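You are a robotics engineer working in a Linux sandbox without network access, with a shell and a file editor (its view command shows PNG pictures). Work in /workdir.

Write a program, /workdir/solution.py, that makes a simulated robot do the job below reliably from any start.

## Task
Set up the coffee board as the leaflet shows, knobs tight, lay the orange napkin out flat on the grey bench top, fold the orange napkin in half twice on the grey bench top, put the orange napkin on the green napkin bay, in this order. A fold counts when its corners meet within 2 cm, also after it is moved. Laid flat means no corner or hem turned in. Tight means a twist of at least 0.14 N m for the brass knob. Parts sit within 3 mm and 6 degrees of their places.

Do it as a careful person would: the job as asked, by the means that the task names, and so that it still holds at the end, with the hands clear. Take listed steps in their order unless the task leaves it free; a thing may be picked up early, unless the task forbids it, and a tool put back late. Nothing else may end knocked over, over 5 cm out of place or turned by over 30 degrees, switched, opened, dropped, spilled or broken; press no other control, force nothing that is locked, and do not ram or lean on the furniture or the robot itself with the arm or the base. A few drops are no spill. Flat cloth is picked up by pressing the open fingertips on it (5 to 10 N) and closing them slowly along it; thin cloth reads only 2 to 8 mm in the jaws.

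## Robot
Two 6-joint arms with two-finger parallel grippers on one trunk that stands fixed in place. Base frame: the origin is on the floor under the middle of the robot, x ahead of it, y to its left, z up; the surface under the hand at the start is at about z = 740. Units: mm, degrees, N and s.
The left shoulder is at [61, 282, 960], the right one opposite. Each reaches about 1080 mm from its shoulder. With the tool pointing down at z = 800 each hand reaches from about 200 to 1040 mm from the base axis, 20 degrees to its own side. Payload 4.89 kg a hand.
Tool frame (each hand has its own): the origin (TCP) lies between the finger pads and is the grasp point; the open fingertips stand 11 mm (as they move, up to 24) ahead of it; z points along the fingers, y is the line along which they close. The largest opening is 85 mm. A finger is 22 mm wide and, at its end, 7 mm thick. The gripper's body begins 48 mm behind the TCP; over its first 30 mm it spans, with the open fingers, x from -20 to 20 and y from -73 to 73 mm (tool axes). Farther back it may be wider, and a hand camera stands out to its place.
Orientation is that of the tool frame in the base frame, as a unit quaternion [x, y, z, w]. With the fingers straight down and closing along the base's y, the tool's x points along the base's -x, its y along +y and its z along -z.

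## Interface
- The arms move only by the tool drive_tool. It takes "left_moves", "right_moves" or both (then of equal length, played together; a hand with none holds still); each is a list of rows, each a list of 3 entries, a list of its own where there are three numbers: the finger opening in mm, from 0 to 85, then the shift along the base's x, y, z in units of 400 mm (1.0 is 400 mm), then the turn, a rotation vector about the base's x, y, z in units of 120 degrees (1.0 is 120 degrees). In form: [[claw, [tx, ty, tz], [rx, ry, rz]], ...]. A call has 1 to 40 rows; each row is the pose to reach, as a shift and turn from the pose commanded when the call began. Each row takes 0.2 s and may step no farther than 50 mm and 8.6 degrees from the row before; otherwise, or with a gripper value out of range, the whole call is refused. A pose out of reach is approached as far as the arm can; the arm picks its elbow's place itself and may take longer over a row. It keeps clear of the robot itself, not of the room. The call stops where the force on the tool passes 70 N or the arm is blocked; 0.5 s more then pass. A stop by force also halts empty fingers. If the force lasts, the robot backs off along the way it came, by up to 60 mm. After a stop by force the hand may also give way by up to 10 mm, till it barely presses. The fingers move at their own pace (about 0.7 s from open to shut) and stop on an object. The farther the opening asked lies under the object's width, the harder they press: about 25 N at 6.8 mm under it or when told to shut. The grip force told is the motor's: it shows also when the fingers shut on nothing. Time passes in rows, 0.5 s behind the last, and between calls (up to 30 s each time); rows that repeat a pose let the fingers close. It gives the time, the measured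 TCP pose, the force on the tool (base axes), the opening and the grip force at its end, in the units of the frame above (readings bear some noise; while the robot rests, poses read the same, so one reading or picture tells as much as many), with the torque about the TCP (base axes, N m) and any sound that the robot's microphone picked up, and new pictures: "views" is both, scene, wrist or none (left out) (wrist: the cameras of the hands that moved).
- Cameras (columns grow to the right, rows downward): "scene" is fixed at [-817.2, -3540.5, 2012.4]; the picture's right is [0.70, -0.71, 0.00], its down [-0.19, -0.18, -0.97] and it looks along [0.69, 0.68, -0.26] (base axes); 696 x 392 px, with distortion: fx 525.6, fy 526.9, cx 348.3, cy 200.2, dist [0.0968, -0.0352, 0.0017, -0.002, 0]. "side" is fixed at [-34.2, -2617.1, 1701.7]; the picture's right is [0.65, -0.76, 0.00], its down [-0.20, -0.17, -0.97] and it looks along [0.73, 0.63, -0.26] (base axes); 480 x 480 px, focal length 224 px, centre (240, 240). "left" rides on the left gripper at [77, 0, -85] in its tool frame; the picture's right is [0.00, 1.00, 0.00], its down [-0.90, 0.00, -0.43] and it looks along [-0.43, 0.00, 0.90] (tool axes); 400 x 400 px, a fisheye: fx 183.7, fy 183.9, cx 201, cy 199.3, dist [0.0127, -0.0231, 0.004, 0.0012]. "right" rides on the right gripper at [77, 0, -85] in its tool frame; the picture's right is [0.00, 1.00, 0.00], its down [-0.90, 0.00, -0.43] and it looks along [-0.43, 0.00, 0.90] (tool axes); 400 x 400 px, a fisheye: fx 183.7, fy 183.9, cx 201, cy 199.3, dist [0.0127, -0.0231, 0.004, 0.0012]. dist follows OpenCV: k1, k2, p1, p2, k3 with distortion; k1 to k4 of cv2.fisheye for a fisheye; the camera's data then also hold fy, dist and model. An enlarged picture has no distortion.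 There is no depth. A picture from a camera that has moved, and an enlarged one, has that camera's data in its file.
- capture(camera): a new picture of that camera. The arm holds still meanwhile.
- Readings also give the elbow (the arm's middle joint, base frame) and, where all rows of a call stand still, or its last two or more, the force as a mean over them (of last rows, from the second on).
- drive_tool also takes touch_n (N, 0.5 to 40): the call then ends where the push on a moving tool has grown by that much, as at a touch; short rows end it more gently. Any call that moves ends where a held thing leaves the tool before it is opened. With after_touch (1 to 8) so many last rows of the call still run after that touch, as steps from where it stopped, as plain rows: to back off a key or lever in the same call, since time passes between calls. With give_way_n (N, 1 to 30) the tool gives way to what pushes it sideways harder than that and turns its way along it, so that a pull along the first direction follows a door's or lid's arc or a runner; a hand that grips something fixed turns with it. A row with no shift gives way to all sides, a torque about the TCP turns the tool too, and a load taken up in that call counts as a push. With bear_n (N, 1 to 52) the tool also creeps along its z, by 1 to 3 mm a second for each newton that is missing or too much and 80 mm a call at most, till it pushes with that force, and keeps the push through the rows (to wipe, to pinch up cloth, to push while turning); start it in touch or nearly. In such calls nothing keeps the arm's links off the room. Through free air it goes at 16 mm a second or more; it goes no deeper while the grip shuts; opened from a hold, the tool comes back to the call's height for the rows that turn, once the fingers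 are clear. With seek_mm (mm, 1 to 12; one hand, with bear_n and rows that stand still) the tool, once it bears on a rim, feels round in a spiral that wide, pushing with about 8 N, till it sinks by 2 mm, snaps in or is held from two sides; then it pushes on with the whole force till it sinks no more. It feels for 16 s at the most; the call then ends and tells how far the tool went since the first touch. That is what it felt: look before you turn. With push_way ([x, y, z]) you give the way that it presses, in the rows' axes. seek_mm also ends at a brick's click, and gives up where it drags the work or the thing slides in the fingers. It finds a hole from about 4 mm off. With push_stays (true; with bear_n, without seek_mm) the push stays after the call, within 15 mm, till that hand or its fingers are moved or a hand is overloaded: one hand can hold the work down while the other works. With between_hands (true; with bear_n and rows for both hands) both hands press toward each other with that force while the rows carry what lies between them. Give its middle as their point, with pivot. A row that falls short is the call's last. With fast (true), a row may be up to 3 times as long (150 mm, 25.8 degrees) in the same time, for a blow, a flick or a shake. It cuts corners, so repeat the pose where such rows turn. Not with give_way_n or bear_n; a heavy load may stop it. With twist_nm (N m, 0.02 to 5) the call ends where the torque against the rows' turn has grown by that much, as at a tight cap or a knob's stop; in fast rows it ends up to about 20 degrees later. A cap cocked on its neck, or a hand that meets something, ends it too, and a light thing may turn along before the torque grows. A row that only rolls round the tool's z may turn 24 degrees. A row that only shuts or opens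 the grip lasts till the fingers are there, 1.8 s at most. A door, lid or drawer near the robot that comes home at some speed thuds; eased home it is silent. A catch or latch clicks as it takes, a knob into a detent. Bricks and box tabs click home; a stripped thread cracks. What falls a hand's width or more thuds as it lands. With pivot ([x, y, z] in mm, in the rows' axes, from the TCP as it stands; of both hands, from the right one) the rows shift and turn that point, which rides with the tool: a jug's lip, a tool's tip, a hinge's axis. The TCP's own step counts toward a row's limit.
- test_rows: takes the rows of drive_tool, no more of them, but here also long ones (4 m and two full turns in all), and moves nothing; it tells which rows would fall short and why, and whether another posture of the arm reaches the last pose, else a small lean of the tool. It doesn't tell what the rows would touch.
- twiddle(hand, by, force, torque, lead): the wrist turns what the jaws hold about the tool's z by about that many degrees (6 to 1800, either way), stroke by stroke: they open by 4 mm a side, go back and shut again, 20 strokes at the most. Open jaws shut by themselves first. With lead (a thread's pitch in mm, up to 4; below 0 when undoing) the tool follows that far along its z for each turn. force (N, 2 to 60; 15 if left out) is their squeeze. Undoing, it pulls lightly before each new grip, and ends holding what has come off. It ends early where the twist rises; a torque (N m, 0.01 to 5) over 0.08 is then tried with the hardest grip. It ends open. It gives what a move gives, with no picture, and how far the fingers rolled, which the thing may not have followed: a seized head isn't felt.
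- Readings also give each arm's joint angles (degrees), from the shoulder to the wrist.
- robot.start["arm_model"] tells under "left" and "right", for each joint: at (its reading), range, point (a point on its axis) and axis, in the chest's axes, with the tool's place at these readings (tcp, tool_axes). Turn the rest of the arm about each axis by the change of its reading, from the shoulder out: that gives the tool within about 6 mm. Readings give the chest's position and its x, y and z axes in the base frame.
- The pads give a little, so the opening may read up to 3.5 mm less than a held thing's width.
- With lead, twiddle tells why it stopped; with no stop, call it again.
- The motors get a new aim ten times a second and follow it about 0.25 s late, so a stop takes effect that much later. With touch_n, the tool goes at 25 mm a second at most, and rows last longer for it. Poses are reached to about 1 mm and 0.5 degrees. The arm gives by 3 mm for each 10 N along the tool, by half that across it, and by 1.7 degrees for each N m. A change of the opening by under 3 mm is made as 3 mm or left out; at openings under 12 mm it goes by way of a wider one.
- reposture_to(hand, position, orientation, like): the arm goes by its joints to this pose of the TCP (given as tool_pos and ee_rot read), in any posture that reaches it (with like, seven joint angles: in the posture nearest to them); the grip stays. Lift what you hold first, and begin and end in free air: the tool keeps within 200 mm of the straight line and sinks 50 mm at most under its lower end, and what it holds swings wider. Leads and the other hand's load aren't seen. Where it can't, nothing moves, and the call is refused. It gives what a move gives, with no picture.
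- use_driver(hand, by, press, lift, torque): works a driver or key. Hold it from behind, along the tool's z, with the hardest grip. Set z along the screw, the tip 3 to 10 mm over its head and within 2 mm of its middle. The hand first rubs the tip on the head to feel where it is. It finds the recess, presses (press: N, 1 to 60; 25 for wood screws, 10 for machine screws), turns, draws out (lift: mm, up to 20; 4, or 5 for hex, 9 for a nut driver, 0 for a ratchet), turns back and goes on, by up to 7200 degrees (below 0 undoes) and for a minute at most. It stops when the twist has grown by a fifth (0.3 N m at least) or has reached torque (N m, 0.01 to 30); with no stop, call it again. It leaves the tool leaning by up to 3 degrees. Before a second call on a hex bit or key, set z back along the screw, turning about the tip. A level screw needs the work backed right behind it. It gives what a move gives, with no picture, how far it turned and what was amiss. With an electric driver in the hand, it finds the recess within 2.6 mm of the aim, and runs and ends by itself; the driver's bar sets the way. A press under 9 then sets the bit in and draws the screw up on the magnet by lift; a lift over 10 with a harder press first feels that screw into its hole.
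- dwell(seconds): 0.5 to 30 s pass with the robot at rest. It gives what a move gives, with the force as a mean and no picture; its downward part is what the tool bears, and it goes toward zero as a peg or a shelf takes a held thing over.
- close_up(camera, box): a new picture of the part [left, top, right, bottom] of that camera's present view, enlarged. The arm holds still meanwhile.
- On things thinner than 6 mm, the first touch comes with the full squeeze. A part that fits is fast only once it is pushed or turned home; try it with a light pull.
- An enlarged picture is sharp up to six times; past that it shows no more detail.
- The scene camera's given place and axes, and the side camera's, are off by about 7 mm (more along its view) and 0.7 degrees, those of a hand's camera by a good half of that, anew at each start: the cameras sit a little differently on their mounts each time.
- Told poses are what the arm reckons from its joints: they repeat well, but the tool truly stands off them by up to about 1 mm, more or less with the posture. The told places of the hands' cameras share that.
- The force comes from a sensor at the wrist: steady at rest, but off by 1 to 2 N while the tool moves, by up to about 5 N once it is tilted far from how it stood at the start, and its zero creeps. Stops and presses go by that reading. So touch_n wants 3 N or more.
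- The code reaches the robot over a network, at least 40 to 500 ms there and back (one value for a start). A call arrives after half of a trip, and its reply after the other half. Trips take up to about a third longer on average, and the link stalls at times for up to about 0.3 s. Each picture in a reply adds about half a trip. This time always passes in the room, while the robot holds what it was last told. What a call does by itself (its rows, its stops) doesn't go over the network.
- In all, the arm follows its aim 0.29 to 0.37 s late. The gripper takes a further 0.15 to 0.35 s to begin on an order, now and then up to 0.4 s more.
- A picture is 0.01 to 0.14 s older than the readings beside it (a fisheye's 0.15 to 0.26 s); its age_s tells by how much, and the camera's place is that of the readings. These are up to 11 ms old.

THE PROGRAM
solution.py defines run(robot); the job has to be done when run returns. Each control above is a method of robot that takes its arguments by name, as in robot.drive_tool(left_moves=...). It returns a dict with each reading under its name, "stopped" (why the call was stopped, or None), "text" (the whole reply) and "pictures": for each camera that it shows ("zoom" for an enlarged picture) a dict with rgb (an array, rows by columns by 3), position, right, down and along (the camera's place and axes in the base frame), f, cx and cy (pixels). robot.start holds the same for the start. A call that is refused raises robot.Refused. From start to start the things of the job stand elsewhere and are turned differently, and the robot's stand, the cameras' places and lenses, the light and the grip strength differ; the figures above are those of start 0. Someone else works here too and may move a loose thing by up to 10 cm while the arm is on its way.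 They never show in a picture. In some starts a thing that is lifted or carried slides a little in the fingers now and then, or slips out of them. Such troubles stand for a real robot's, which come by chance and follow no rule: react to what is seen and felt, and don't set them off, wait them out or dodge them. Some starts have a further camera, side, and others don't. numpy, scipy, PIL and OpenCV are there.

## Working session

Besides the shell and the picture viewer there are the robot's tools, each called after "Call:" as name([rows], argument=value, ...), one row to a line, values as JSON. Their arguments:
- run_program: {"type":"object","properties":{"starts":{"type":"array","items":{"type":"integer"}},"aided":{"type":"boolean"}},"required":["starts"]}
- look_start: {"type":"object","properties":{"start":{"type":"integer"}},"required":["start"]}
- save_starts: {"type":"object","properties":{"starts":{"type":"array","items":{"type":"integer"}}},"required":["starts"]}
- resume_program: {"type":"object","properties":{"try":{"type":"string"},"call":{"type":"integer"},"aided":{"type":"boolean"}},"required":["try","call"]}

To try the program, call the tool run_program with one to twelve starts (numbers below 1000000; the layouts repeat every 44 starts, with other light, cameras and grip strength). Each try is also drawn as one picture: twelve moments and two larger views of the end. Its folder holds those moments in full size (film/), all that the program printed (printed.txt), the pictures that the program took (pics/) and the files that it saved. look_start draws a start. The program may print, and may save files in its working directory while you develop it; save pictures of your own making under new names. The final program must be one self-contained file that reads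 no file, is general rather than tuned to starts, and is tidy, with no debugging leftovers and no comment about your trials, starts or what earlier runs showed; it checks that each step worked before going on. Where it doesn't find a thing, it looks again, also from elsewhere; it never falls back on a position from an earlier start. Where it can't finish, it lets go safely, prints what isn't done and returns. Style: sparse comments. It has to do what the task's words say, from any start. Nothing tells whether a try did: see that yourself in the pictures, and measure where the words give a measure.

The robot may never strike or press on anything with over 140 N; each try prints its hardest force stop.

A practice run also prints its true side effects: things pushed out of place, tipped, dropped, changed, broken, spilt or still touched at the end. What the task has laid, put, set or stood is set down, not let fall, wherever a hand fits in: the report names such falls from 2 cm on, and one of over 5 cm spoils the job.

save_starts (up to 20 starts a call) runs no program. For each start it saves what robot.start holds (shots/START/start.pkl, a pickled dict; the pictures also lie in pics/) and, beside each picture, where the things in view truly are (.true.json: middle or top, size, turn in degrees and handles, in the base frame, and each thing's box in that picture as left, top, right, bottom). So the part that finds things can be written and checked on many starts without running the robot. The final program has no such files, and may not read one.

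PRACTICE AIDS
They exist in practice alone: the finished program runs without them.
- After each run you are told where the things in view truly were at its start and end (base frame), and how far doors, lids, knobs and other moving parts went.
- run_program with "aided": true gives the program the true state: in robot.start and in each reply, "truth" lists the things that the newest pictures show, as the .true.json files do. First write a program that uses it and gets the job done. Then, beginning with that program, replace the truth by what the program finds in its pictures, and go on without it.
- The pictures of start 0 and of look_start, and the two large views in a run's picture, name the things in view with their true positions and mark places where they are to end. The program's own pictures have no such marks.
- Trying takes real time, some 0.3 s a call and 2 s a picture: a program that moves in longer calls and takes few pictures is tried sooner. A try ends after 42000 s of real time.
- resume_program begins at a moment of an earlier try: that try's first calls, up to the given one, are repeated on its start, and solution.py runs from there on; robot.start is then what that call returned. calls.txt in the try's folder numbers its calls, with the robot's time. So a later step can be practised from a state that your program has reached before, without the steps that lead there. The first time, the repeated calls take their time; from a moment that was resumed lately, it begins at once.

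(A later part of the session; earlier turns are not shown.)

```bash
cd /workdir && cat src/h_cloth.py
```

```text
# ---------------------------------------------------------------- seeing cloth

SIDE = 272.0
QUARTERS = np.array([(-1, 1, 0), (1, 1, 0), (1, -1, 0), (-1, -1, 0)], float)  # near left, far left, far right, near right


def largest(mask):
    labels, count = ndimage.label(ndimage.binary_opening(mask))
    return ndimage.binary_fill_holes(labels == np.bincount(labels[labels > 0]).argmax()) if count else labels > 0


class Sheet:
    """The napkin as some pictures show it, laid out on the level that it lies on."""

    def __init__(self, scene, views, centre, reach=330, board=None):
        self.views, self.grid = views, Grid.around(centre, reach, 1.5)
        self.level = BENCH + (12 if board else 2)
        points = self.grid.points(self.level)
        ground = np.abs(board.place.local(points) - BAY)[..., :2].max(-1) < 88 if board else points[..., 0] > scene.front + 5
        seen = [scene.open_to(view, points, [board]) & ground for view in views]
        self.masks = [largest(known & (likeness(view.tones(points), "orange") > 0.9)) for view, known in zip(views, seen)]
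        self.mask = largest(np.any(self.masks, 0) & np.all([mask | ~known for mask, known in zip(self.masks, seen)], 0))
        self.share = self.mask.sum() * (self.grid.pitch / SIDE) ** 2
        if self.share < 0.04:
            raise Trouble("the napkin is not where it was")
        fringe = ndimage.binary_dilation(self.mask, iterations=2)
        self.overhangs, self.cut = (fringe & ~ground).sum() > 10, (fringe & ground & ~np.any(seen, 0)).sum() > 10
        self.depths = ndimage.distance_transform_edt(self.mask) * self.grid.pitch
        self.middle = at(points[self.mask].mean(0), BENCH)
        cells = max(cv2.findContours(self.mask.astype(np.uint8), cv2.RETR_EXTERNAL, cv2.CHAIN_APPROX_NONE)[0], key=len)[:, 0]
        line = self.grid.place(ndimage.gaussian_filter1d(cells[:, ::-1].astype(float), 1.0, 0, mode="wrap"), BENCH)
        run = np.cumsum(norm(line - np.roll(line, 1, 0)))
        line = np.column_stack([np.interp(np.arange(0, run[-1], 2.0), run, c, period=run[-1]) for c in line.T])
        self.outline = line if np.cross(line, np.roll(line, -1, 0))[:, 2].sum() > 0 else line[::-1]
        centre, size, angle = cv2.minAreaRect(line[:, :2].astype(np.float32))
        self.place = Place(at(centre, BENCH), wrap(angle, 90))
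        self.size = np.array(size[::-1] if round((angle - self.place.yaw) / 90) % 2 else size)

    def depth(self, points):
        """How far points lie inside the outline."""
        return self.grid.read(self.depths, np.reshape(points, (-1, 3)))

    def angles(self, span):
        """The outline's inner angle at each of its points, between its neighbours this far away."""
        ahead, behind = (np.roll(self.outline, by, 0) - self.outline for by in (-span // 2, span // 2))
        return (heading(behind.T) - heading(ahead.T)) % 360

    def tips(self):
        """Where on the outline it comes to a point, and at what angle."""
        angles = (self.angles(16) + self.angles(40)) / 2
        index = np.flatnonzero((angles < 150) & (angles <= ndimage.minimum_filter1d(angles, 25, mode="wrap")))
        return index, angles[index]

    def corner(self, guess, outward):
        """The farthest point of the cloth in that direction near the guess; two pictures give its height."""
        found = []
        for view, mask in zip(self.views, self.masks):
            points = self.grid.place(np.argwhere(mask), self.level)
            points = points[norm((points - guess)[:, :2]) < 50]
            if len(points):
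                far = points @ outward
                point = points[far > far.max() - 1.5].mean(0) + 0.7 * outward
                if view.shows(ring(point, 7, 8)).all():
                    found.append((point, (view.eye - point) / (view.eye[2] - self.level)))
        if not found:
            raise Trouble("a corner of the napkin is hidden")
        (a, up_a), (b, up_b) = found[0], found[-1]
        rise = np.clip((a - b) @ (up_b - up_a) / ((up_b - up_a) @ (up_b - up_a) + 1e-3), -1, 25)
        return (a + b + rise * (up_a + up_b)) / 2

    def corners(self):
        outwards = unit(self.place.rot.apply(QUARTERS))
        return np.array([self.corner(self.outline[(self.outline @ outward).argmax()], outward) for outward in outwards])

    def chamfers(self):
        """How far each corner falls short of the point where its two hems would meet."""
        shorts = []
        for outward in unit(self.place.rot.apply(QUARTERS)):
            line = np.roll(self.outline, -(self.outline @ outward).argmax(), 0)
            hems = line[9:24], line[-24:-9]
            normals = [np.cross(hem[-1] - hem[0], UP)[:2] for hem in hems]
            meeting = np.linalg.lstsq(normals, [normal @ hem.mean(0)[:2] for normal, hem in zip(normals, hems)], rcond=0.05)[0]
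            shorts.append((meeting - line[0, :2]) @ outward[:2])
        return np.array(shorts)

    def squareness(self):
        """The shortest side, and the bluntest corner's angle."""
        index = (self.outline @ self.place.rot.apply(QUARTERS).T).argmax(0)
        corners = self.outline[index]
        return norm(corners - np.roll(corners, 1, 0)).min(), self.angles(30)[index].max()


# ---------------------------------------------------------------- moving the hands on cloth

def fingertips(point, height=0.0, opening=0.0):
    """The TCP that puts the upright fingertips this high over a point of the bench."""
    return at(point, BENCH + height + tip(opening))


def bulk(hand, pos, turn, opening=0.0):
    """The hand, wrist and forearm as balls (x, y, z, radius)."""
    rot, half = frame(*turn), opening / 2
    balls = np.array([(0, 0, 10, 14 + half), (0, 0, -35, 36 + half), (0, 39 + half / 4, -62, 27), (0, -39 - half / 4, -62, 27),
                      (-35, 0, -100, 28), (45, 0, -100, 28), (80, 0, -100, 26), (0, 0, -150, 48), (0, 0, -hand.length, 64)], float)
    balls[:, :3] = rot.apply(balls[:, :3]) + pos
    joint = hand.posture(pos, rot)[3]
    back = unit(hand.base + 450 * UP - joint)
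    arm = [(*point, 62) for point in ((joint + balls[-1, :3]) / 2, joint, joint + 110 * back, joint + 220 * back)]
    return np.r_[balls, arm]


def hands_apart(poses, opening):
    """The gap between the two arms in these poses."""
    a, b = (bulk(hand, pos, turn, opening) for hand, (pos, turn) in poses.items())
    return (norm(a[:, None, :3] - b[:, :3]) - a[:, None, 3] - b[:, 3]).min()


def arm_room(scene, hand, pos, turn):
    """The gap between the wrist or forearm and the nearest thing."""
    balls = bulk(hand, pos, turn)[7:]
    return min((np.hypot(*np.maximum(thing.gaps(balls[:, :3]), 0)) - balls[:, 3:]).min() for thing in scene.things)


def move(stops, step=48.0):
    """Takes one hand or both through their stops, and makes sure that they got there."""
    hand, options = next(iter(stops)), dict(step=step, on_cloth=True)
    guarded(hand.bot.together(*map(stops.get, hand.bot.hands), **options) if len(stops) == 2 else hand.go(*stops[hand], **options))
    for hand, own in stops.items():
        goals = [stop[0] for stop in own if stop[0] is not None]
        if goals and norm(hand.pos - goals[-1]) > 12:
            log('SHORT', hand.name, hand.pos, goals[-1], hand.turn, hand.bot.now[hand.name + '_joint angles'])  #dev
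            raise Trouble(f"the {hand.name} hand did not get to its place")


def bring(scene, poses, opening):
    """Brings one hand or both to poses (position, turn); a hand with none makes way."""
    for hand in poses if len(poses) == 1 else ():
        if abs(hand.other.pos[1] - poses[hand][0][1]) < 400 or abs(hand.other.pos[1] - hand.pos[1]) < 250:
            park(scene, hand.other)
    move({hand: way_to(scene, hand, pos, turn, opening) for hand, (pos, turn) in poses.items()})


def look(scene, reach=240):
    """Finds the napkin on the bench, with one camera on either side above it."""
    spots = [(scene.front + 170, scene.one(BOARD).place.pos[1] + y) for y in (-400, -650, -150, 100)]
    for _ in range(8):
        centre = at(scene.napkin, BENCH)
        above = at(np.maximum(centre + [20, 0, 0], [scene.front + 100, -np.inf, 0]), 1040)
        bring(scene, {hand: (within_reach(hand, above + [0, 150 * hand.side, 0], (0, 0)), (0, 0)) for hand in scene.bot.hands}, 85)
        try:
            sheet = Sheet(scene, [close_up(hand, ring(centre, reach)) for hand in scene.bot.hands], centre, reach + 90)
            scene.napkin = sheet.middle
            if not sheet.cut or reach > 300:
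                return sheet
        except Trouble:
            if reach > 300:
                scene.napkin, spots = spots[0], spots[1:] + spots[:1]
        reach = min(reach + 110, 320)
    raise Lost("the napkin is not to be found on the bench")


def touch_down(scene, pins, opening, height=50, level=0.0):
    """Stands the fingertips just over the cloth; pins gives each hand its point and yaw."""
    bring(scene, {hand: (fingertips(point, level + height), (yaw, 0)) for hand, (point, yaw) in pins.items()}, opening)
    move({hand: [(fingertips(point, level + 3, opening),), (None,)] for hand, (point, _) in pins.items()}, step=20)


def bear(paths, force):
    """Presses down along paths of (opening, level shift, turn)."""
    for hand, rows in paths.items():
        hand.claw, hand.turn[0] = float(rows[-1][0]), hand.turn[0] + rows[-1][2]
    moves = {hand.name + "_moves": [[float(claw), list(at(shift, 0) / 400), [0, 0, turn / 120]] for claw, shift, turn in rows]
             for hand, rows in paths.items()}
    guarded(hand.bot.call("drive_tool", **moves, bear_n=force))


def lift_off(hands, height=60):
    move({hand: [(hand.pos + 14 * UP,), (hand.pos + height * UP,)] for hand in hands}, step=15)


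def ramp(count):
    """Shares of a move in so many steps, with a rest before and after."""
    count = int(np.clip(np.ceil(count), 1, 35))
    return np.r_[0, 0, 0, np.arange(1, count + 1) / count, 1, 1]


def slide(scene, sheet, centre, goal, turn=0.0, hand=None):
    """Presses on the napkin and takes it along: its point centre goes to the goal, and it turns about it."""
    centre, goal = at(centre, BENCH), at(goal, BENCH)
    count = int(norm(goal - centre) / 330) + 1
    best = (-np.inf,)
    spots = sheet.grid.points(BENCH)[::5, ::5][sheet.mask[::5, ::5]]
    ends = goal + spin(turn).apply(spots - centre)
    lead = (spots - sheet.middle) @ (goal - centre) / (norm(goal - centre) + 3 * abs(turn) + 1e-6)
    for yaw in np.arange(-75, 91, 15.0):
        firm = np.min([sheet.depth(spots + by * way(yaw + 90)) for by in (-44, 44)], 0)
        merit = 4 * np.minimum(firm, 24) + 0.3 * lead - 0.2 * norm(spots - sheet.middle) - abs(yaw + turn / 2) / 30
        merit -= 5 * np.maximum(scene.front + 22 + 44 * abs(way(yaw + turn)[1]) - ends[:, 0], 0)
        best = max(best, (merit.max(), yaw, merit.argmax()))
    _, yaw, k = best
    ways = [(spots[k], yaw), (ends[k], yaw + turn)]
    hand = hand or max(scene.bot.hands, key=lambda hand: min(hand.posture(fingertips(p), frame(y))[0] for p, y in ways))
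    touch_down(scene, {hand: ways[0]}, 80, 75)
    for part in range(count):
        shares = (part + ramp(max(norm(ends[k] - spots[k]) / 10, abs(turn) / 6) / count)) / count
        path = [centre + (goal - centre) * s + spin(turn * s).apply(spots[k] - centre) for s in shares]
        bear({hand: [(80, point - path[0], turn * (s - shares[0])) for point, s in zip(path, shares)]}, 4)
    lift_off([hand])
    scene.napkin, scene.hems = goal + spin(turn).apply(sheet.middle - centre), scene.hems + turn


def pull(scene, paths, turns):
    """Both hands press on the napkin and take two of its points along their paths, turning as they go."""
    hands = scene.bot.hands
    touch_down(scene, {hand: (path[0], -turns[-1] / 2) for hand, path in zip(hands, paths)}, 16)
    bear({hand: [(16, point - path[0], turn) for point, turn in zip(path, turns)] for hand, path in zip(hands, paths)}, 5)
    log('  pull', turns[-1], [hand.force for hand in hands])  #dev
    lift_off(hands)


def wipe_hem(scene, sheet):
    """Slides the near hem over the bench's edge and back, which unrolls whatever is tucked under it."""
    hand, centre = scene.bot.right, sheet.place.pos
    for lead, goal in ((-25, scene.front + sheet.size[0] / 2 - 65), (sheet.size[0] / 2 - 55, workplace(scene)[0])):
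        shift = np.array([goal - centre[0], 0, 0])
        touch_down(scene, {hand: (centre + [lead, 0, 0], 0)}, 80)
        bear({hand: [(80, s * shift, 0) for s in ramp(norm(shift) / 11)]}, 4)
        lift_off([hand])
        scene.napkin = centre = centre + shift


def has_cloth(hand):
    return hand.claw == 0 and 0.7 < hand.width < 14


def check_cloth(hands):
    if not all(map(has_cloth, hands)):
        raise Trouble("the napkin slipped out of the fingers")


def pinch(scene, nips, opening, level=0.0):
    """Gathers the cloth under the fingertips; where there is room the inner finger stays, so as not to pull against the other hand."""
    inward = {hand: way(yaw - 90 * hand.side) for hand, (_, yaw) in nips.items()}
    creep = (len(nips) - 1) / 2
    while creep > 0 and hands_apart({hand: (fingertips(point + creep * opening * inward[hand]), (yaw, 0))
                                     for hand, (point, yaw) in nips.items()}, 0) < 0:
        creep -= 0.0625
    touch_down(scene, nips, opening, level=level)
    claws = [opening] * 5 + list(range(opening - 4, 2, -4)) + [0] * 4
    bear({hand: [(claw, inward[hand] * (opening - claw) * creep, 0) for claw in claws] for hand in nips}, 7)
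    move({hand: [(hand.pos + 14 * UP,), (None,)] for hand in nips}, step=7)
    log('  pinch', opening, creep, [(hand.name, hand.width, hand.force[1]) for hand in nips])  #dev


def tauten(bot, most):
    """Draws the hands apart until the cloth between them is tight; tells how far they went in all."""
    across, before = unit(at(bot.left.pos - bot.right.pos, 0)), norm(bot.left.pos - bot.right.pos)
    steps = np.linspace(0, most / 2, int(np.clip(most / 4, 2, 40)) + 1)[1:]
    bot.call("drive_tool", **{hand.name + "_moves": [[0, list(across * hand.side * step / 400), [0, 0, 0]] for step in steps]
                              for hand in bot.hands}, touch_n=3)
    log('  taut', before, norm(bot.left.pos - bot.right.pos), [(hand.width, hand.force[1]) for hand in bot.hands])  #dev
    return norm(bot.left.pos - bot.right.pos) - before


def carry(bot, stops, step=35.0):
    """Moves the cloth between the upright hands through stops (x, y, fingertip height), turning it to face ahead."""
    across, middle = at(bot.left.pos - bot.right.pos, 0), (bot.left.pos + bot.right.pos) / 2
    now, paths = np.r_[middle - fingertips((0, 0)), heading(across) - 90], {hand: [] for hand in bot.hands}
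    first = now[3]
    for stop in stops:
        goal = np.r_[stop, 0]
        for state in np.linspace(now, goal, int(abs(now[3]) / 12) + 2)[1:]:
            for hand in bot.hands:
                point = at(state, 0) + hand.side * norm(across) / 2 * way(state[3] + 90)
                paths[hand].append((fingertips(point, state[2]), (hand.turn[0] + state[3] - first, 0)))
        now = goal
    move({hand: path + [(None,)] for hand, path in paths.items()}, step=step)


def slip_out(hand, opened):
    """Opens the fingers to this stop, and draws them lengthwise from under the cloth."""
    move({hand: [opened] + [(None,)] * 3})
    move({hand: [(hand.pos - hand.rot.apply(50 * UP),)]}, step=12)


def stand_up(hands):
    move({hand: [(at(hand.pos, max(hand.pos[2], 900)),), (at(hand.pos, max(hand.pos[2], 960)), (0, 0, 0))] for hand in hands})


# ---------------------------------------------------------------- gripping cloth by its faces

def sidelong(hand, point, height, flip=0.0, opening=0.0):
    """The stop that puts the lower pad's tip there, the hand lying along the bench's edge; flip 1 turns it over."""
    across = np.interp(point[1] * hand.side, (-190, -90), (1, 0))  # reaching across, the wrist nears the bench and its stop
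    turn = (-hand.side * (76 + 28 * flip), 54 - 5 * across, -hand.side * (90 + (165 - 12 * across) * flip))
    below = frame(*turn[:2]).apply([opening / 2, 0, tip(opening)])
    return at(point, BENCH + height) - below, turn, opening


def scoop(scene, corners, depth):
    """Takes corners that hang over the bench's front edge between the pads; tells where the pads' tips are."""
    tips = {hand: np.array([scene.front - 13, corner[1] - hand.side * depth, BENCH]) for hand, corner in corners.items()}
    clear = {hand: point + [0, hand.side * (depth + 25), 0] for hand, point in tips.items()}
    halfway = {hand: (at(point + [20, 45 * hand.side, 0], 900), (-41 * hand.side, 25, -45 * hand.side)) for hand, point in clear.items()}
    bring(scene, halfway, 78)
    move({hand: [sidelong(hand, point, 50, 0, 78), (None,)] for hand, point in clear.items()}, step=40)
    move({hand: [sidelong(hand, clear[hand], -44, 0, 78), sidelong(hand, point, -44, 0, 78), (None,)]
          for hand, point in tips.items()}, step=15)
    move({hand: [sidelong(hand, point, 0, 0, 78), (None,)] +
          [sidelong(hand, point, 2, 0, opening) for opening in (64, 50, 37, 24, 12, 0, 0, 0, 0)]
          for hand, point in tips.items()}, step=8)
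    log('  scoop', [(hand.width, hand.force) for hand in tips])  #dev
    if not all(map(has_cloth, tips)):
        move({hand: [sidelong(hand, point, 0, 0, 78)] * 4 + [sidelong(hand, point, -30, 0, 78)] for hand, point in tips.items()}, step=15)
        raise Trouble("a corner of the napkin missed the pads")
    return tips
```

```bash
cd /workdir && cat src/i_napkin.py; cat dev/final.py; cat dev/mk.sh; cat dev/full.py
```

```text
# ---------------------------------------------------------------- laying the napkin flat

def workplace(scene):
    """The middle of the bare bench beside the board, where both hands reach."""
    return np.array([scene.front + 165, scene.one(BOARD).place.pos[1] - 390, BENCH])


def nip(sheet, index, other, hand):
    """Point and yaw for a pinch with one finger on this tip of the outline and one as near as may be on the hem."""
    line = sheet.outline
    inward = unit(sum(unit(line[(index + by) % len(line)] - line[index]) for by in (-12, -7, 7, 12)))
    outer = line[index] + 11 * inward
    turns = np.arange(-75, 76, 5.0)
    bearings = heading(line[other] - line[index]) + turns
    firm = np.min([sheet.depth(outer + by * way(bearings)) for by in (25, 47)], 0)
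    cramped = np.maximum(84 + 23.5 * np.cos(np.radians(turns)) - norm(line[other] - line[index]) / 2, 0)
    bearing = bearings[(np.minimum(firm, 9) - np.abs(turns) / 12 - cramped / 2).argmax()]
    return outer + 23.5 * way(bearing), wrap(bearing + 90 * hand.side)


def choose_hem(sheet, tried, chance):
    """The two tips of the outline that most likely end one hem, the left one first."""
    line, (index, angles), options = sheet.outline, sheet.tips(), []
    for (a, angle_a), (b, angle_b) in itertools.permutations(zip(index, angles), 2):
        steps, chord = (b - a) % len(line), norm(line[a] - line[b])
        length = norm(np.diff(line[np.linspace(a, a + steps, 9).astype(int) % len(line)], axis=0)).sum()
        between = angles[((index - a) % len(line) > 0) & ((index - a) % len(line) < steps)]
        cost = (max(angle_a - 95, 0) + max(angle_b - 95, 0)) / 25 + np.maximum(135 - between, 0).sum() / 30
        cost += max(length - 285, 0) / 25 + max(255 - length, 0) / 60 + (length - chord) / 50
        cost += 1.5 * all(norm(tried - line[k]).min() < 55 for k in (a, b)) + max(205 - chord, 0) / 12
        cost += np.interp(sheet.share, (0.4, 0.8), (0.2, 4)) * (abs(line[a, 1] - line[b, 1]) < 0.43 * chord)
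        options.append((cost + chance.uniform(0, 0.4), *sorted((a, b), key=lambda k: -line[k, 1])))
    if not options:
        raise Trouble("the napkin shows no corners")
    log('  hem', [(round(float(c), 1), line[a, :2].astype(int).tolist(), line[b, :2].astype(int).tolist()) for c, a, b in sorted(options)[:2]])  #dev
    return min(options)[1:]


def roomy(scene, pins, opening):
    """Whether both hands can stand upright on these points together."""
    poses = {hand: (fingertips(point, 4), (yaw, 0)) for hand, (point, yaw) in pins.items()}
    return hands_apart(poses, opening) > 0 and all(
        hand.reaches(pos + 60 * UP, turn) and pos[0] > scene.front + 14 and scene.crowding(body(hand, pos, turn, opening)) < 0.3
        for hand, (pos, turn) in poses.items())


def farthest(scene, ys, height):
    """How far ahead both hands can hold the napkin at this height."""
    x = scene.front + 295
    while not all(hand.reaches(fingertips((x, y), height), (0, 0)) for hand, y in zip(scene.bot.hands, ys)) and x > 600:
        x -= 5
    return x


def lay_out(scene, sheet, tried, chance):
    """Lifts the napkin by two of its tips, draws it tight and lays it down trailing; tells where the tips now lie."""
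    bot, front = scene.bot, scene.front
    ends = choose_hem(sheet, tried, chance)
    nips = {hand: nip(sheet, end, other, hand) for hand, end, other in zip(bot.hands, ends, ends[::-1])}
    left, right = sheet.outline[list(ends)]
    facing = heading(left - right) - 90
    ahead = (sheet.middle - left) @ way(facing) > 0
    sketch(scene, sheet, 'round', [point for point, _ in nips.values()])  #dev
    if abs(facing) > 65 or not roomy(scene, nips, 40):
        goal = workplace(scene)
        squared = {hand: (goal + spin(-facing).apply(point - sheet.middle), yaw - facing) for hand, (point, yaw) in nips.items()}
        if norm(goal - sheet.middle) < 120 and not roomy(scene, squared, 44):
            hand = bot.hands[sheet.angles(24)[list(ends)].argmin()]
            pinch(scene, {hand: nips[hand]}, 40)
            put_down(scene)
            return np.zeros((1, 3))
        slide(scene, sheet, sheet.middle, goal, -facing)
        return goal + spin(-facing).apply(tried - sheet.middle)
    pinch(scene, nips, 40)
    for hand in [hand for hand in bot.hands if not has_cloth(hand)]:
        point, yaw = nips[hand]
        point = point + 8 * unit(sheet.middle - point)
        if hands_apart({hand: (fingertips(point), (yaw, 0)), hand.other: (hand.other.pos, hand.other.turn)}, 28) > 0:
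            pinch(scene, {hand: (point, yaw)}, 56)
    check_cloth(bot.hands)
    held(scene, 'pinched')  #dev
    middle, left_y = (bot.left.pos + bot.right.pos) / 2, workplace(scene)[1] + 100
    apart = norm((bot.left.pos - bot.right.pos)[:2])
    y = left_y - max(apart / 2, 130)
    carry(bot, [(min(middle[0], front + 200), min(middle[1], y), 150), (front + 150, y, 310)])
    apart += tauten(bot, 360 - apart)
    check_cloth(bot.hands)
    y, ys = left_y - apart / 2, (left_y, left_y - apart)
    if ahead:
        x = farthest(scene, ys, 255)
        carry(bot, [(x - 30, y, 300), (x, y, 255), (x, y, 255), (front + 40, y, 3)], step=25)
    else:
        x = farthest(scene, ys, 3)
        carry(bot, [(front - 40, y, 310), (front - 40, y, 130), (front + 50, y, 50), (x - 50, y, 20), (x, y, 3)], step=30)
    held(scene, 'laid')  #dev
    claws = [0] * 3 + [12] * 2 + list(range(16, 41, 4)) + [40] * 2
    bear({hand: [(claw, way(hand.turn[0] + 90 * hand.side) * claw / 2, 0) for claw in claws] for hand in bot.hands}, 4)
    lift_off(bot.hands)
    scene.napkin = at((workplace(scene)[0], y), BENCH)
    return np.array([at(hand.pos + [0, 15 * hand.side, 0], BENCH) for hand in bot.hands])


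def span(ends):
    return norm((ends[0] - ends[1])[:2])


def stretch(scene, sheet, ends, length, turn=False):
    """Draws two corners apart, which takes out ripples and skew; if asked, then turns the napkin clockwise by a quarter."""
    ends = np.array([at(end, BENCH) for end in ends])
    middle, points = ends.mean(0), ends + 22 * unit(sheet.middle - ends)
    gain = unit(ends - ends[::-1]) * np.clip((length - span(ends)) / 2, 4, 28)
    goal = workplace(scene) - [0, 35, 0]
    angle, shift = (-90 - sheet.place.yaw, goal - middle) if turn else (0.0, np.zeros(3))
    steps = [(s, 0.0) for s in ramp(norm(gain[0]) / 4)[:-2]] + [(1.0, s) for s in ramp(24)[3:] if turn or s == 1]
    paths = [[middle + s * shift + spin(s * angle).apply(point + drawn * own - middle) for drawn, s in steps]
             for point, own in zip(points, gain)]
    turns = [s * angle for _, s in steps]
    if abs(sheet.place.yaw) < 25 and all(roomy(scene, {hand: (path[k], turns[k] - angle / 2) for hand, path in zip(scene.bot.hands, paths)}, 16)
                                         for k in range(0, len(steps), 2)):
        pull(scene, paths, turns)
        scene.napkin = middle + shift
        return True
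    slide(scene, sheet, sheet.middle, goal, -sheet.place.yaw)
    return False


def look_on_bench(scene, reach=240):
    """Looks at the napkin, after drawing it back if it hangs over the bench's edge."""
    for _ in range(4):
        sheet = look(scene, reach)
        if not sheet.overhangs:
            break
        slide(scene, sheet, sheet.middle, sheet.middle + [65, 0, 0])
    return sheet


def faults(sheet, corners):
    """By how many mm the hems and corners, and the diagonals, fall short of a flat napkin's."""
    sides, diagonals = norm((corners - np.roll(corners, 1, 0))[:, :2]), norm((corners[:2] - corners[2:])[:, :2])
    log('   est', sides.round(), diagonals.round(), sheet.chamfers().round())  #dev
    return max(260 - sides.min(), sheet.chamfers().max() - 7.5, 200 * (0.95 - sheet.share)), 368 - diagonals.min()


def flatten(scene):
    """Lays the napkin out until it shows four corners, then stretches it and wipes out one hem after another."""
    tried, chance = np.zeros((1, 3)), np.random.default_rng(int(scene.bot.now["time"]))
    touches, stalls, turned, drawn = 0, 0, False, False
    for attempt in range(70):
        try:
            sheet = look_on_bench(scene)
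            side, angle = sheet.squareness()
            sketch(scene, sheet, 'look')  #dev
            if sheet.share > 0.68 and side > 190 and angle < 150:
                corners = sheet.corners()
                tucked, skewed = np.array(faults(sheet, corners)) > max(attempt - 32, 0) / 4
                if not tucked and not skewed:
                    return
                if touches < 14 and (touches or sheet.share > 0.84 or stalls > 1):
                    hem = min([0, 3], [1, 2], key=lambda pair: span(corners[pair]))
                    if touches and not drawn and span(corners[hem]) < 258 and sheet.chamfers()[hem].max() < 7.5:
                        stretch(scene, sheet, corners[hem], SIDE + 8)
                        drawn = True
                    elif turned and tucked and abs(sheet.place.yaw) < 15:
                        wipe_hem(scene, sheet)
                        turned = False
                    elif tucked and touches:
                        turned, drawn = stretch(scene, sheet, corners[::2], SIDE * 2 ** 0.5, True), False
                    else:
                        stretch(scene, sheet, min(corners[::2], corners[1::2], key=span), SIDE * 2 ** 0.5)
                    touches, tried = touches + 1, np.zeros((1, 3))
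                    continue
                stalls += 1
            touches, turned, drawn, tried = 0, False, False, lay_out(scene, sheet, tried, chance)
        except Trouble as trouble:
            log(' trouble', trouble)  #dev
            put_down(scene)
    raise Lost("the napkin would not lie flat")


def put_down(scene):
    """Lays whatever of the napkin one hand still holds out lengthwise, and gets the hands clear."""
    holding = [hand for hand in scene.bot.hands if has_cloth(hand)][-1:]
    for hand in [hand for hand in scene.bot.hands if hand not in holding]:
        hand.go((None, None, max(hand.claw, 30)), (None,), (None,), (None,))
        below = hand.pos[0] < scene.front + 20 and hand.pos[2] < BENCH + 60
        back = hand.pos + ([-15, 60 * hand.side, 0] if below else [0, 25 * hand.side, 0] - hand.rot.apply(50 * UP))
        hand.go((back,), (at(back, max(back[2], 900)),), (at(back, max(back[2], 960)), (0, 0, 0)), step=25)
    for hand in holding:
        scene.napkin = workplace(scene)
        hand.go((at(hand.pos, max(hand.pos[2], 900)), (0, 0, 0)))
        hand.go((within_reach(hand, fingertips(hand.pos, 400), (0, 0)),))
        park(scene, hand.other)
        hand.go(*[(within_reach(hand, fingertips(scene.napkin + [x, y * hand.side, 0], height), (0, 0)),)
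                  for x, y, height in ((-115, -150, 400), (-115, -150, 345), (110, 100, 12))],
                (None, None, 30), (None,), (None,), (None,), step=35)
        hand.go((hand.pos + 100 * UP,), step=20)


# ---------------------------------------------------------------- folding and stowing it

# The upper layers creep back when they are let go and carried, so each hand lays them this much farther in each fold.
CREEP = np.array([[(1, 0, 0), (5, 0, 0)], [(-2.5, 6.5, 0), (-2.5, 6.5, 0)]])


def folding_line(scene):
    """The y at which the napkin can be folded without the left arm coming near the coffee things."""
    left, board = scene.bot.left, scene.one(BOARD).place.pos[1]
    for y in np.arange(board - 480, board - 601, -10):
        pos, turn, _ = sidelong(left, (scene.front + 185, y + 110), 17, 1)
        if min(arm_room(scene, left, pos - frame(*turn).apply(back * UP), turn) for back in (0, 50)) > 8:
            break
    return y


def has_folds(sheet, count):
    """Whether the outline is that of a napkin neatly folded so many times."""
    sizes = np.sort(sheet.size) - [(SIDE, SIDE), (SIDE / 2, SIDE), (SIDE / 2, SIDE / 2)][count]
    return (np.abs(sizes) < 18).all() and sheet.share * SIDE ** 2 > 0.84 * sheet.size.prod()


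def offer(scene, sheet, folds, hems, y):
    """Turns the loose corners the given way and slides the near ones over the bench's edge; tells where all four lie."""
    for attempt in range(5):
        scene.hems = hems + sheet.place.yaw + 90 * round((scene.hems - hems - sheet.place.yaw) / 90) if folds else sheet.place.yaw
        turn = wrap(hems - scene.hems)
        depth = sheet.size[round((turn + sheet.place.yaw) / 90) % 2]
        goal = at((scene.front + 28 + depth / 2, y), BENCH)
        if abs(turn) < 3 + attempt and (np.abs(goal - sheet.place.pos) < (30, 15, 1)).all():
            break
        slide(scene, sheet, sheet.place.pos, goal, turn)
        sheet = look_on_bench(scene, (240, 200, 160)[folds])
        sketch(scene, sheet, 'lined')  #dev
        if not has_folds(sheet, folds):
            raise Trouble("the napkin lost its shape on the way")
    corners = sheet.corners()
    shift = [scene.front - 18 - corners[[0] if folds == 2 else [0, 3], 0].mean(), 0, 0]
    slide(scene, sheet, sheet.place.pos, sheet.place.pos + shift, -np.clip(sheet.place.yaw, -4, 4))
    corners = sheet.place.pos + shift + spin(-np.clip(sheet.place.yaw, -4, 4)).apply(corners - sheet.place.pos)
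    judge(scene, 'edge', corners)  #dev
    return corners


def far_corners(scene, expected):
    """Where the far corners lie, as seen by the hands that hold the near ones."""
    area = np.concatenate([ring(corner, 70, 8) for corner in expected])
    sheet = Sheet(scene, [close_up(hand, area) for hand in scene.bot.hands], expected.mean(0), 230)
    corners = np.array([sheet.corner(guess, outward) for guess, outward in zip(expected, unit(QUARTERS[1:3]))])
    sketch(scene, sheet, 'far', corners)  #dev
    judge(scene, 'expected', expected)  #dev
    judge(scene, 'far', corners)  #dev
    return corners


def fold(scene, sheet, folds):
    """Takes the near corners by their faces and turns them over onto the far ones."""
    hands = scene.bot.hands
    corners = offer(scene, sheet, folds, 90 * folds, folding_line(scene) + 64 * folds)
    near, far = corners[[0, 3]], corners[[1, 2]]
    tips = np.array(list(scoop(scene, dict(zip(hands, near)), 26 - 2 * folds).values()))
    held(scene, 'scooped')  #dev
    beyond = (near - tips) * [-1, 1, 0] - CREEP[folds]
    tips[:, 1] -= np.array([0.5, -0.5]) * (3 + 6 * folds)  # a taut hem would spring aside when it is let go

    def swing(spots, stops, step=25):
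        move({hand: [sidelong(hand, spot + [x, 0, 0], height, flip) for x, height, flip in stops] + [(None,)]
              for hand, spot in zip(hands, spots)}, step=step)
        check_cloth(hands)

    def landing(far):
        spots = far - beyond
        spots[:, 1] -= np.array([0.5, -0.5]) * max((spots - tips)[0, 1] - (spots - tips)[1, 1], 0)
        return spots * [1, 1, 0]

    swing(tips, [(0, 40, 0.08), (2, 90, 0.25), (2, 130, 0.44)])
    far = np.array([at(corner, BENCH) for corner in far]) - [58 + 18 * folds, 0, 0]
    swing(landing(far), [(-95, 118, 0.61), (-65, 100, 0.72)], 16)
    far = far_corners(scene, far)
    spots = landing(far)
    swing(spots, [(-45, 82, 0.78), (-12, 40, 0.94), (-3, 24, 1), (0, 17, 1)], 16)
    held(scene, 'placed')  #dev
    for hand, spot in zip(hands, spots):
        slip_out(hand, sidelong(hand, spot, 17, 1, 18))
        held(scene, 'out')  #dev
    stand_up(hands)
    scene.napkin, scene.hems = at(far.mean(0) - [65, 0, 0], BENCH), 45.0 * folds
    held(scene, 'free')  #dev


def hanging(point, rise, reach=168.0):
    """The stop that holds the folded napkin's diagonal at this rise over the point that its closed corner lies on."""
    diagonal = way(-45)
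    rot = Rot.from_rotvec(np.cross(UP, diagonal) * np.interp(rise, (5, 90), (45, 88)), degrees=True) * frame(-76, 90, -90)
    *turn, roll = turn_of(rot)
    pad = point + reach * (UP * np.sin(np.radians(rise)) - diagonal * np.cos(np.radians(rise))) + 14 * way(-135)
    return pad - rot.apply(tip(0) * UP), (*turn, wrap(roll + 90) - 90)


def stow(scene, sheet):
    """Carries the folded napkin by its four loose corners and lays it in the bay."""
    hand, board = scene.bot.left, scene.one(BOARD)
    press_corners(scene, sheet, 45 + 90 * round((scene.hems - 45 - sheet.place.yaw) / 90))
    corner_views(scene, sheet, 45)  #dev
    recheck_board(scene, hand)
    corners = offer(scene, sheet, 2, 135, workplace(scene)[1])
    length = norm((corners[0] - corners[2])[:2])
    scoop(scene, {hand: corners[0]}, 28)
    held(scene, 'scooped')  #dev
    start, reach = at(corners[0] + length * way(-45), BENCH), length - 24
    end = board.place.world(BAY) + length / 2 * way(-45) + [13, -15, 0]
    over = at((scene.front + 70, end[1]), BENCH + 90)
    move({hand: [hanging(start, rise, reach) for rise in (10, 25, 45, 65, 80)] + [hanging(start + 80 * UP, 80, reach)]}, step=22)
    check_cloth([hand])
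    held(scene, 'hanging')  #dev
    move({hand: [hanging(point, 80, reach) for point in (over, end + 80 * UP, end + 20 * UP)] + [(None,)] * 3}, step=35)
    check_cloth([hand])
    move({hand: [hanging(end + drag * way(-45), rise, reach) for rise, drag in ((72, 12), (55, 12), (38, 9), (20, 5), (5, 0))]
          + [(None,)]}, step=14)
    held(scene, 'placed')  #dev
    slip_out(hand, (hand.pos + 7 * UP, None, 20))
    stand_up([hand])
    held(scene, 'free')  #dev


def look_in_bay(scene):
    hand, board = scene.bot.left, scene.one(BOARD)
    look_over(scene, hand, board.place.world(BAY), z=1000)
    sheet = Sheet(scene, [close_up(hand, ring(board.place.world(BAY), 135))], board.place.world(BAY), 140, board)
    sketch(scene, sheet, 'bay')  #dev
    log('  bay', board.place.local(sheet.place.pos) - BAY, sheet.overhangs)  #dev
    return sheet


def press_corners(scene, sheet, bearing):
    """Presses the loose corners down, which curl up where the pads held them."""
    hand, outward = scene.bot.left, way(bearing + sheet.place.yaw)
    corner = sheet.corner(sheet.outline[(sheet.outline @ outward).argmax()], outward)
    for yaw in wrap(bearing, 180) * np.array([1, -1]):
        touch_down(scene, {hand: (corner - 22 * outward, yaw)}, 16, level=sheet.level - BENCH + 2)
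        bear({hand: [(16, np.zeros(3), 0)] * 5}, 5)
        lift_off([hand], 45)
        held(scene, 'pressed')  #dev


def lies_in_bay(scene, sheet):
    return has_folds(sheet, 2) and sheet.size.max() < 151 and norm((scene.one(BOARD).place.local(sheet.place.pos) - BAY)[:2]) < 22


def fetch_back(scene, sheet):
    """Takes a napkin that lies badly in the bay back to the bench."""
    hand, bay = scene.bot.left, scene.one(BOARD).place.world(BAY)
    spots = sheet.grid.points(BENCH)[sheet.mask]
    spot = spots[(np.minimum(sheet.depth(spots), 32) - norm(spots - bay - [0, 30, 0]) / 4).argmax()]
    pinch(scene, {hand: (spot, 0)}, 56, 16)
    put_down(scene)


def fold_and_stow(scene):
    """Each step begins with a look; a napkin that has lost its shape is laid flat anew."""
    scene.napkin, folds = scene.cloth.mean(0) if len(scene.cloth) else workplace(scene), None
    scene.cloth = np.zeros((0, 3))
    for _ in range(18):
        try:
            if folds == 3:
                folds, sheet = None, look_in_bay(scene)
                if lies_in_bay(scene, sheet):
                    press_corners(scene, sheet, 135)
                    sheet = look_in_bay(scene)
                corner_views(scene, sheet)  #dev
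                if lies_in_bay(scene, sheet):
                    return
                fetch_back(scene, sheet)
            if folds is None:
                flatten(scene)
                log('FLAT', scene.bot.now['time'])  #dev
                folds = 0
            sheet = look_on_bench(scene, (240, 200, 160)[folds])
            sketch(scene, sheet, f'folds {folds}')  #dev
            if not has_folds(sheet, folds):
                folds = None
                continue
            if folds == 2:
                stow(scene, sheet)
            else:
                fold(scene, sheet, folds)
            folds += 1
        except Trouble as trouble:
            log(' trouble', trouble)  #dev
            put_down(scene)
    raise Lost("the napkin could not be folded neatly")
import glob,re,ast,builtins
out=[]
for f in sorted(glob.glob('/workdir/src/*.py')):
    out.append('\n'.join(l for l in open(f).read().split('\n') if not l.rstrip().endswith('#dev')).strip('\n'))
s='\n\n\n'.join(out)+'\n'
t=ast.parse(s)
defined={n.id for n in ast.walk(t) if isinstance(n,ast.Name) and isinstance(n.ctx,ast.Store)}|{n.name for n in ast.walk(t) if isinstance(n,(ast.FunctionDef,ast.ClassDef,ast.ExceptHandler))}|{a.arg for a in ast.walk(t) if isinstance(a,ast.arg)}|{(a.asname or a.name) for a in ast.walk(t) if isinstance(a,ast.alias)}
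used={n.id for n in ast.walk(t) if isinstance(n,ast.Name) and isinstance(n.ctx,ast.Load)}|{n.attr for n in ast.walk(t) if isinstance(n,ast.Attribute)}
print('undefined',{n.id for n in ast.walk(t) if isinstance(n,ast.Name)}-defined-set(dir(builtins)))
print('unused',defined-used)
for fn in [n for n in ast.walk(t) if isinstance(n,ast.FunctionDef)]:
    st={n.id for n in ast.walk(fn) if isinstance(n,ast.Name) and isinstance(n.ctx,ast.Store)}|{n.name for n in ast.walk(fn) if isinstance(n,ast.ExceptHandler) and n.name}|{a.arg for a in fn.args.args}
    ld={n.id for n in ast.walk(fn) if isinstance(n,ast.Name) and isinstance(n.ctx,ast.Load)}
    if st-ld-{'_','self'}: print(' unused in',fn.name,st-ld-{'_','self'})
print(len(s.split('\n')),'lines; longest',max(map(len,s.split('\n'))))
open('/workdir/solution.py','w').write(s)
#!/bin/bash
# usage: mk.sh experiment.py  -> solution.py = src + dev helpers + experiment
cd /workdir; cat src/*.py dev/devhead.py "$@" > solution.py; python3 -c "import ast;ast.parse(open('/workdir/solution.py').read())"; date
import traceback
_run=run
def run(robot):
    _CAP[0]=1700
    try: _run(robot)
    except Exception as e: log('CRASH',traceback.format_exc()[-900:] if not isinstance(e,Capped) else 'capped')
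```

```bash
cd /workdir && cat dev/ed.py && cat dev/devhead.py | head -80 && sed -n 1,60p dev/d3.py
```

```text
import os
def sub(f,a,b):
    f='/workdir/'+f if os.path.exists('/workdir/'+f) else '/workdir/src/'+f
    s=open(f).read(); assert s.count(a)==1,(f,a,s.count(a)); open(f,'w').write(s.replace(a,b))
# ---- dev only
import time as _time, pickle as _pickle
_T0=[None]
def log(*a):
    with open('log.txt','a') as f:
        with np.printoptions(precision=2,suppress=True,linewidth=200): print(*[round(x,2) if isinstance(x,float) else x for x in a],file=f)
_N=[0]
def trace(bot,name,args,reply):
    _N[0]+=1
    if _T0[0] is None: _T0[0]=_time.time()
    hs=[h for h in bot.hands if h.name+'_moves' in args or args.get('hand')==h.name or args.get('camera')==h.name]
    o={k:v for k,v in args.items() if not k.endswith('_moves')}
    extra=[l for l in reply['text'].split('\n') if not l.startswith(('time','left_','right_','chest','left joints','right joints'))]
    with open('trace.txt','a') as f:
        print(_N[0],f"t={bot.now['time']} rt={_time.time()-_T0[0]:.0f}",name,o,*[f"{h.name} {h.pos.tolist()} w={h.width} F={h.force.tolist()}" for h in hs if name!='close_up'],'STOP:'+str(reply['stopped']) if reply.get('stopped') else '',extra if name!='close_up' else '',file=f)
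def true(bot,name):
    t=bot.now.get('truth'); 
    if t is None: return []
    t=t['things'] if isinstance(t,dict) else t
    return [x for x in t if x['name']==name]
# ---- end dev
_K=[0]
def keep(tag,v,extra=None):
    _K[0]+=1
    with open(f'v{_K[0]:03d}_{tag}.pkl','wb') as f:
        _pickle.dump(dict(tag=tag,hand=v.hand.name,data=dict(v.data),tool=(v.tool[0],v.tool[1].as_quat(),v.tool[2]),extra=extra,mount=v.hand.mount,white=v.hand.white,call=_N[0]),f)
_NM={'coffee board':'board','coffee dripper':'dripper','mesh filter':'filter','enamel mug':'mug','sugar pot':'sugar pot','milk pot':'milk pot','small water glass':'glass','sugar pot lid':'lid','stand bridge':'bridge','stand post':'post','brass knob':'knob','post holder':'post holder','leaflet':'leaflet'}
def versus(bot,name,place):
    t=bot.now.get('truth')
    if t is None: return ''
    t=t['things'] if isinstance(t,dict) else t
    c=[x for x in t if _NM.get(x['name'])==name and 'centre' in x]
    if not c: return 'no truth'
    x=min(c,key=lambda x:norm(np.array(x['centre'])-place.pos)); p=at(x['centre'],x['foot_top_z'][0])
    if name=='mug': p=p-10.5*way(x['yaw']-90)
    return f"[err {np.round(place.pos-p,1).tolist()} yaw {wrap(place.yaw-x['yaw'],90 if name=='post' else 180):.1f} truetilt {x['tilt']}]"
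import traceback
_hover,_install=hover,install; _done=set(); _R=[None,True]
def hover(scene,hand,thing,goal,yaw,height):
    rng=_R[0]
    if _R[1] and id(thing) not in _done and goal.pos[2]>BENCH+4:
        _done.add(id(thing))
        if rng.uniform()<(0.25 if thing.kind in (POST,KNOB) else 0.6):
            pos,turn=aim(thing,goal,yaw); off=way(rng.uniform(0,360))*rng.choice([0,2,5,10])
            travel(scene,hand,pos+height*UP+off,turn,load=thing); c=hand.claw
            hand.grip(min(85,hand.width+8)); hand.grip(c); log('DROP',thing.kind.name,off,_N[0],hand.bot.now['time'])
            raise Trouble('probe')
    _hover(scene,hand,thing,goal,yaw,height)
def install(scene,thing,*a):
    _install(scene,thing,*a); log('RESULT',thing.kind.name,scene.bot.now['time'])
def run(robot):
    b=Bot(robot); sc=Scene(b); _R[0]=np.random.default_rng(int(abs(b.left.pos).sum()*10)+1); _CAP[0]=2300
    try:
        survey(sc); _R[1]=norm(sc.one(BOARD).place.pos-[718,345,740])>4
        set_up_board(sc); log('BOARD DONE')
    except Exception as e: log('RESULT EXC',traceback.format_exc()[-700:] if not isinstance(e,(Lost,Trouble,Capped)) else repr(e))
```

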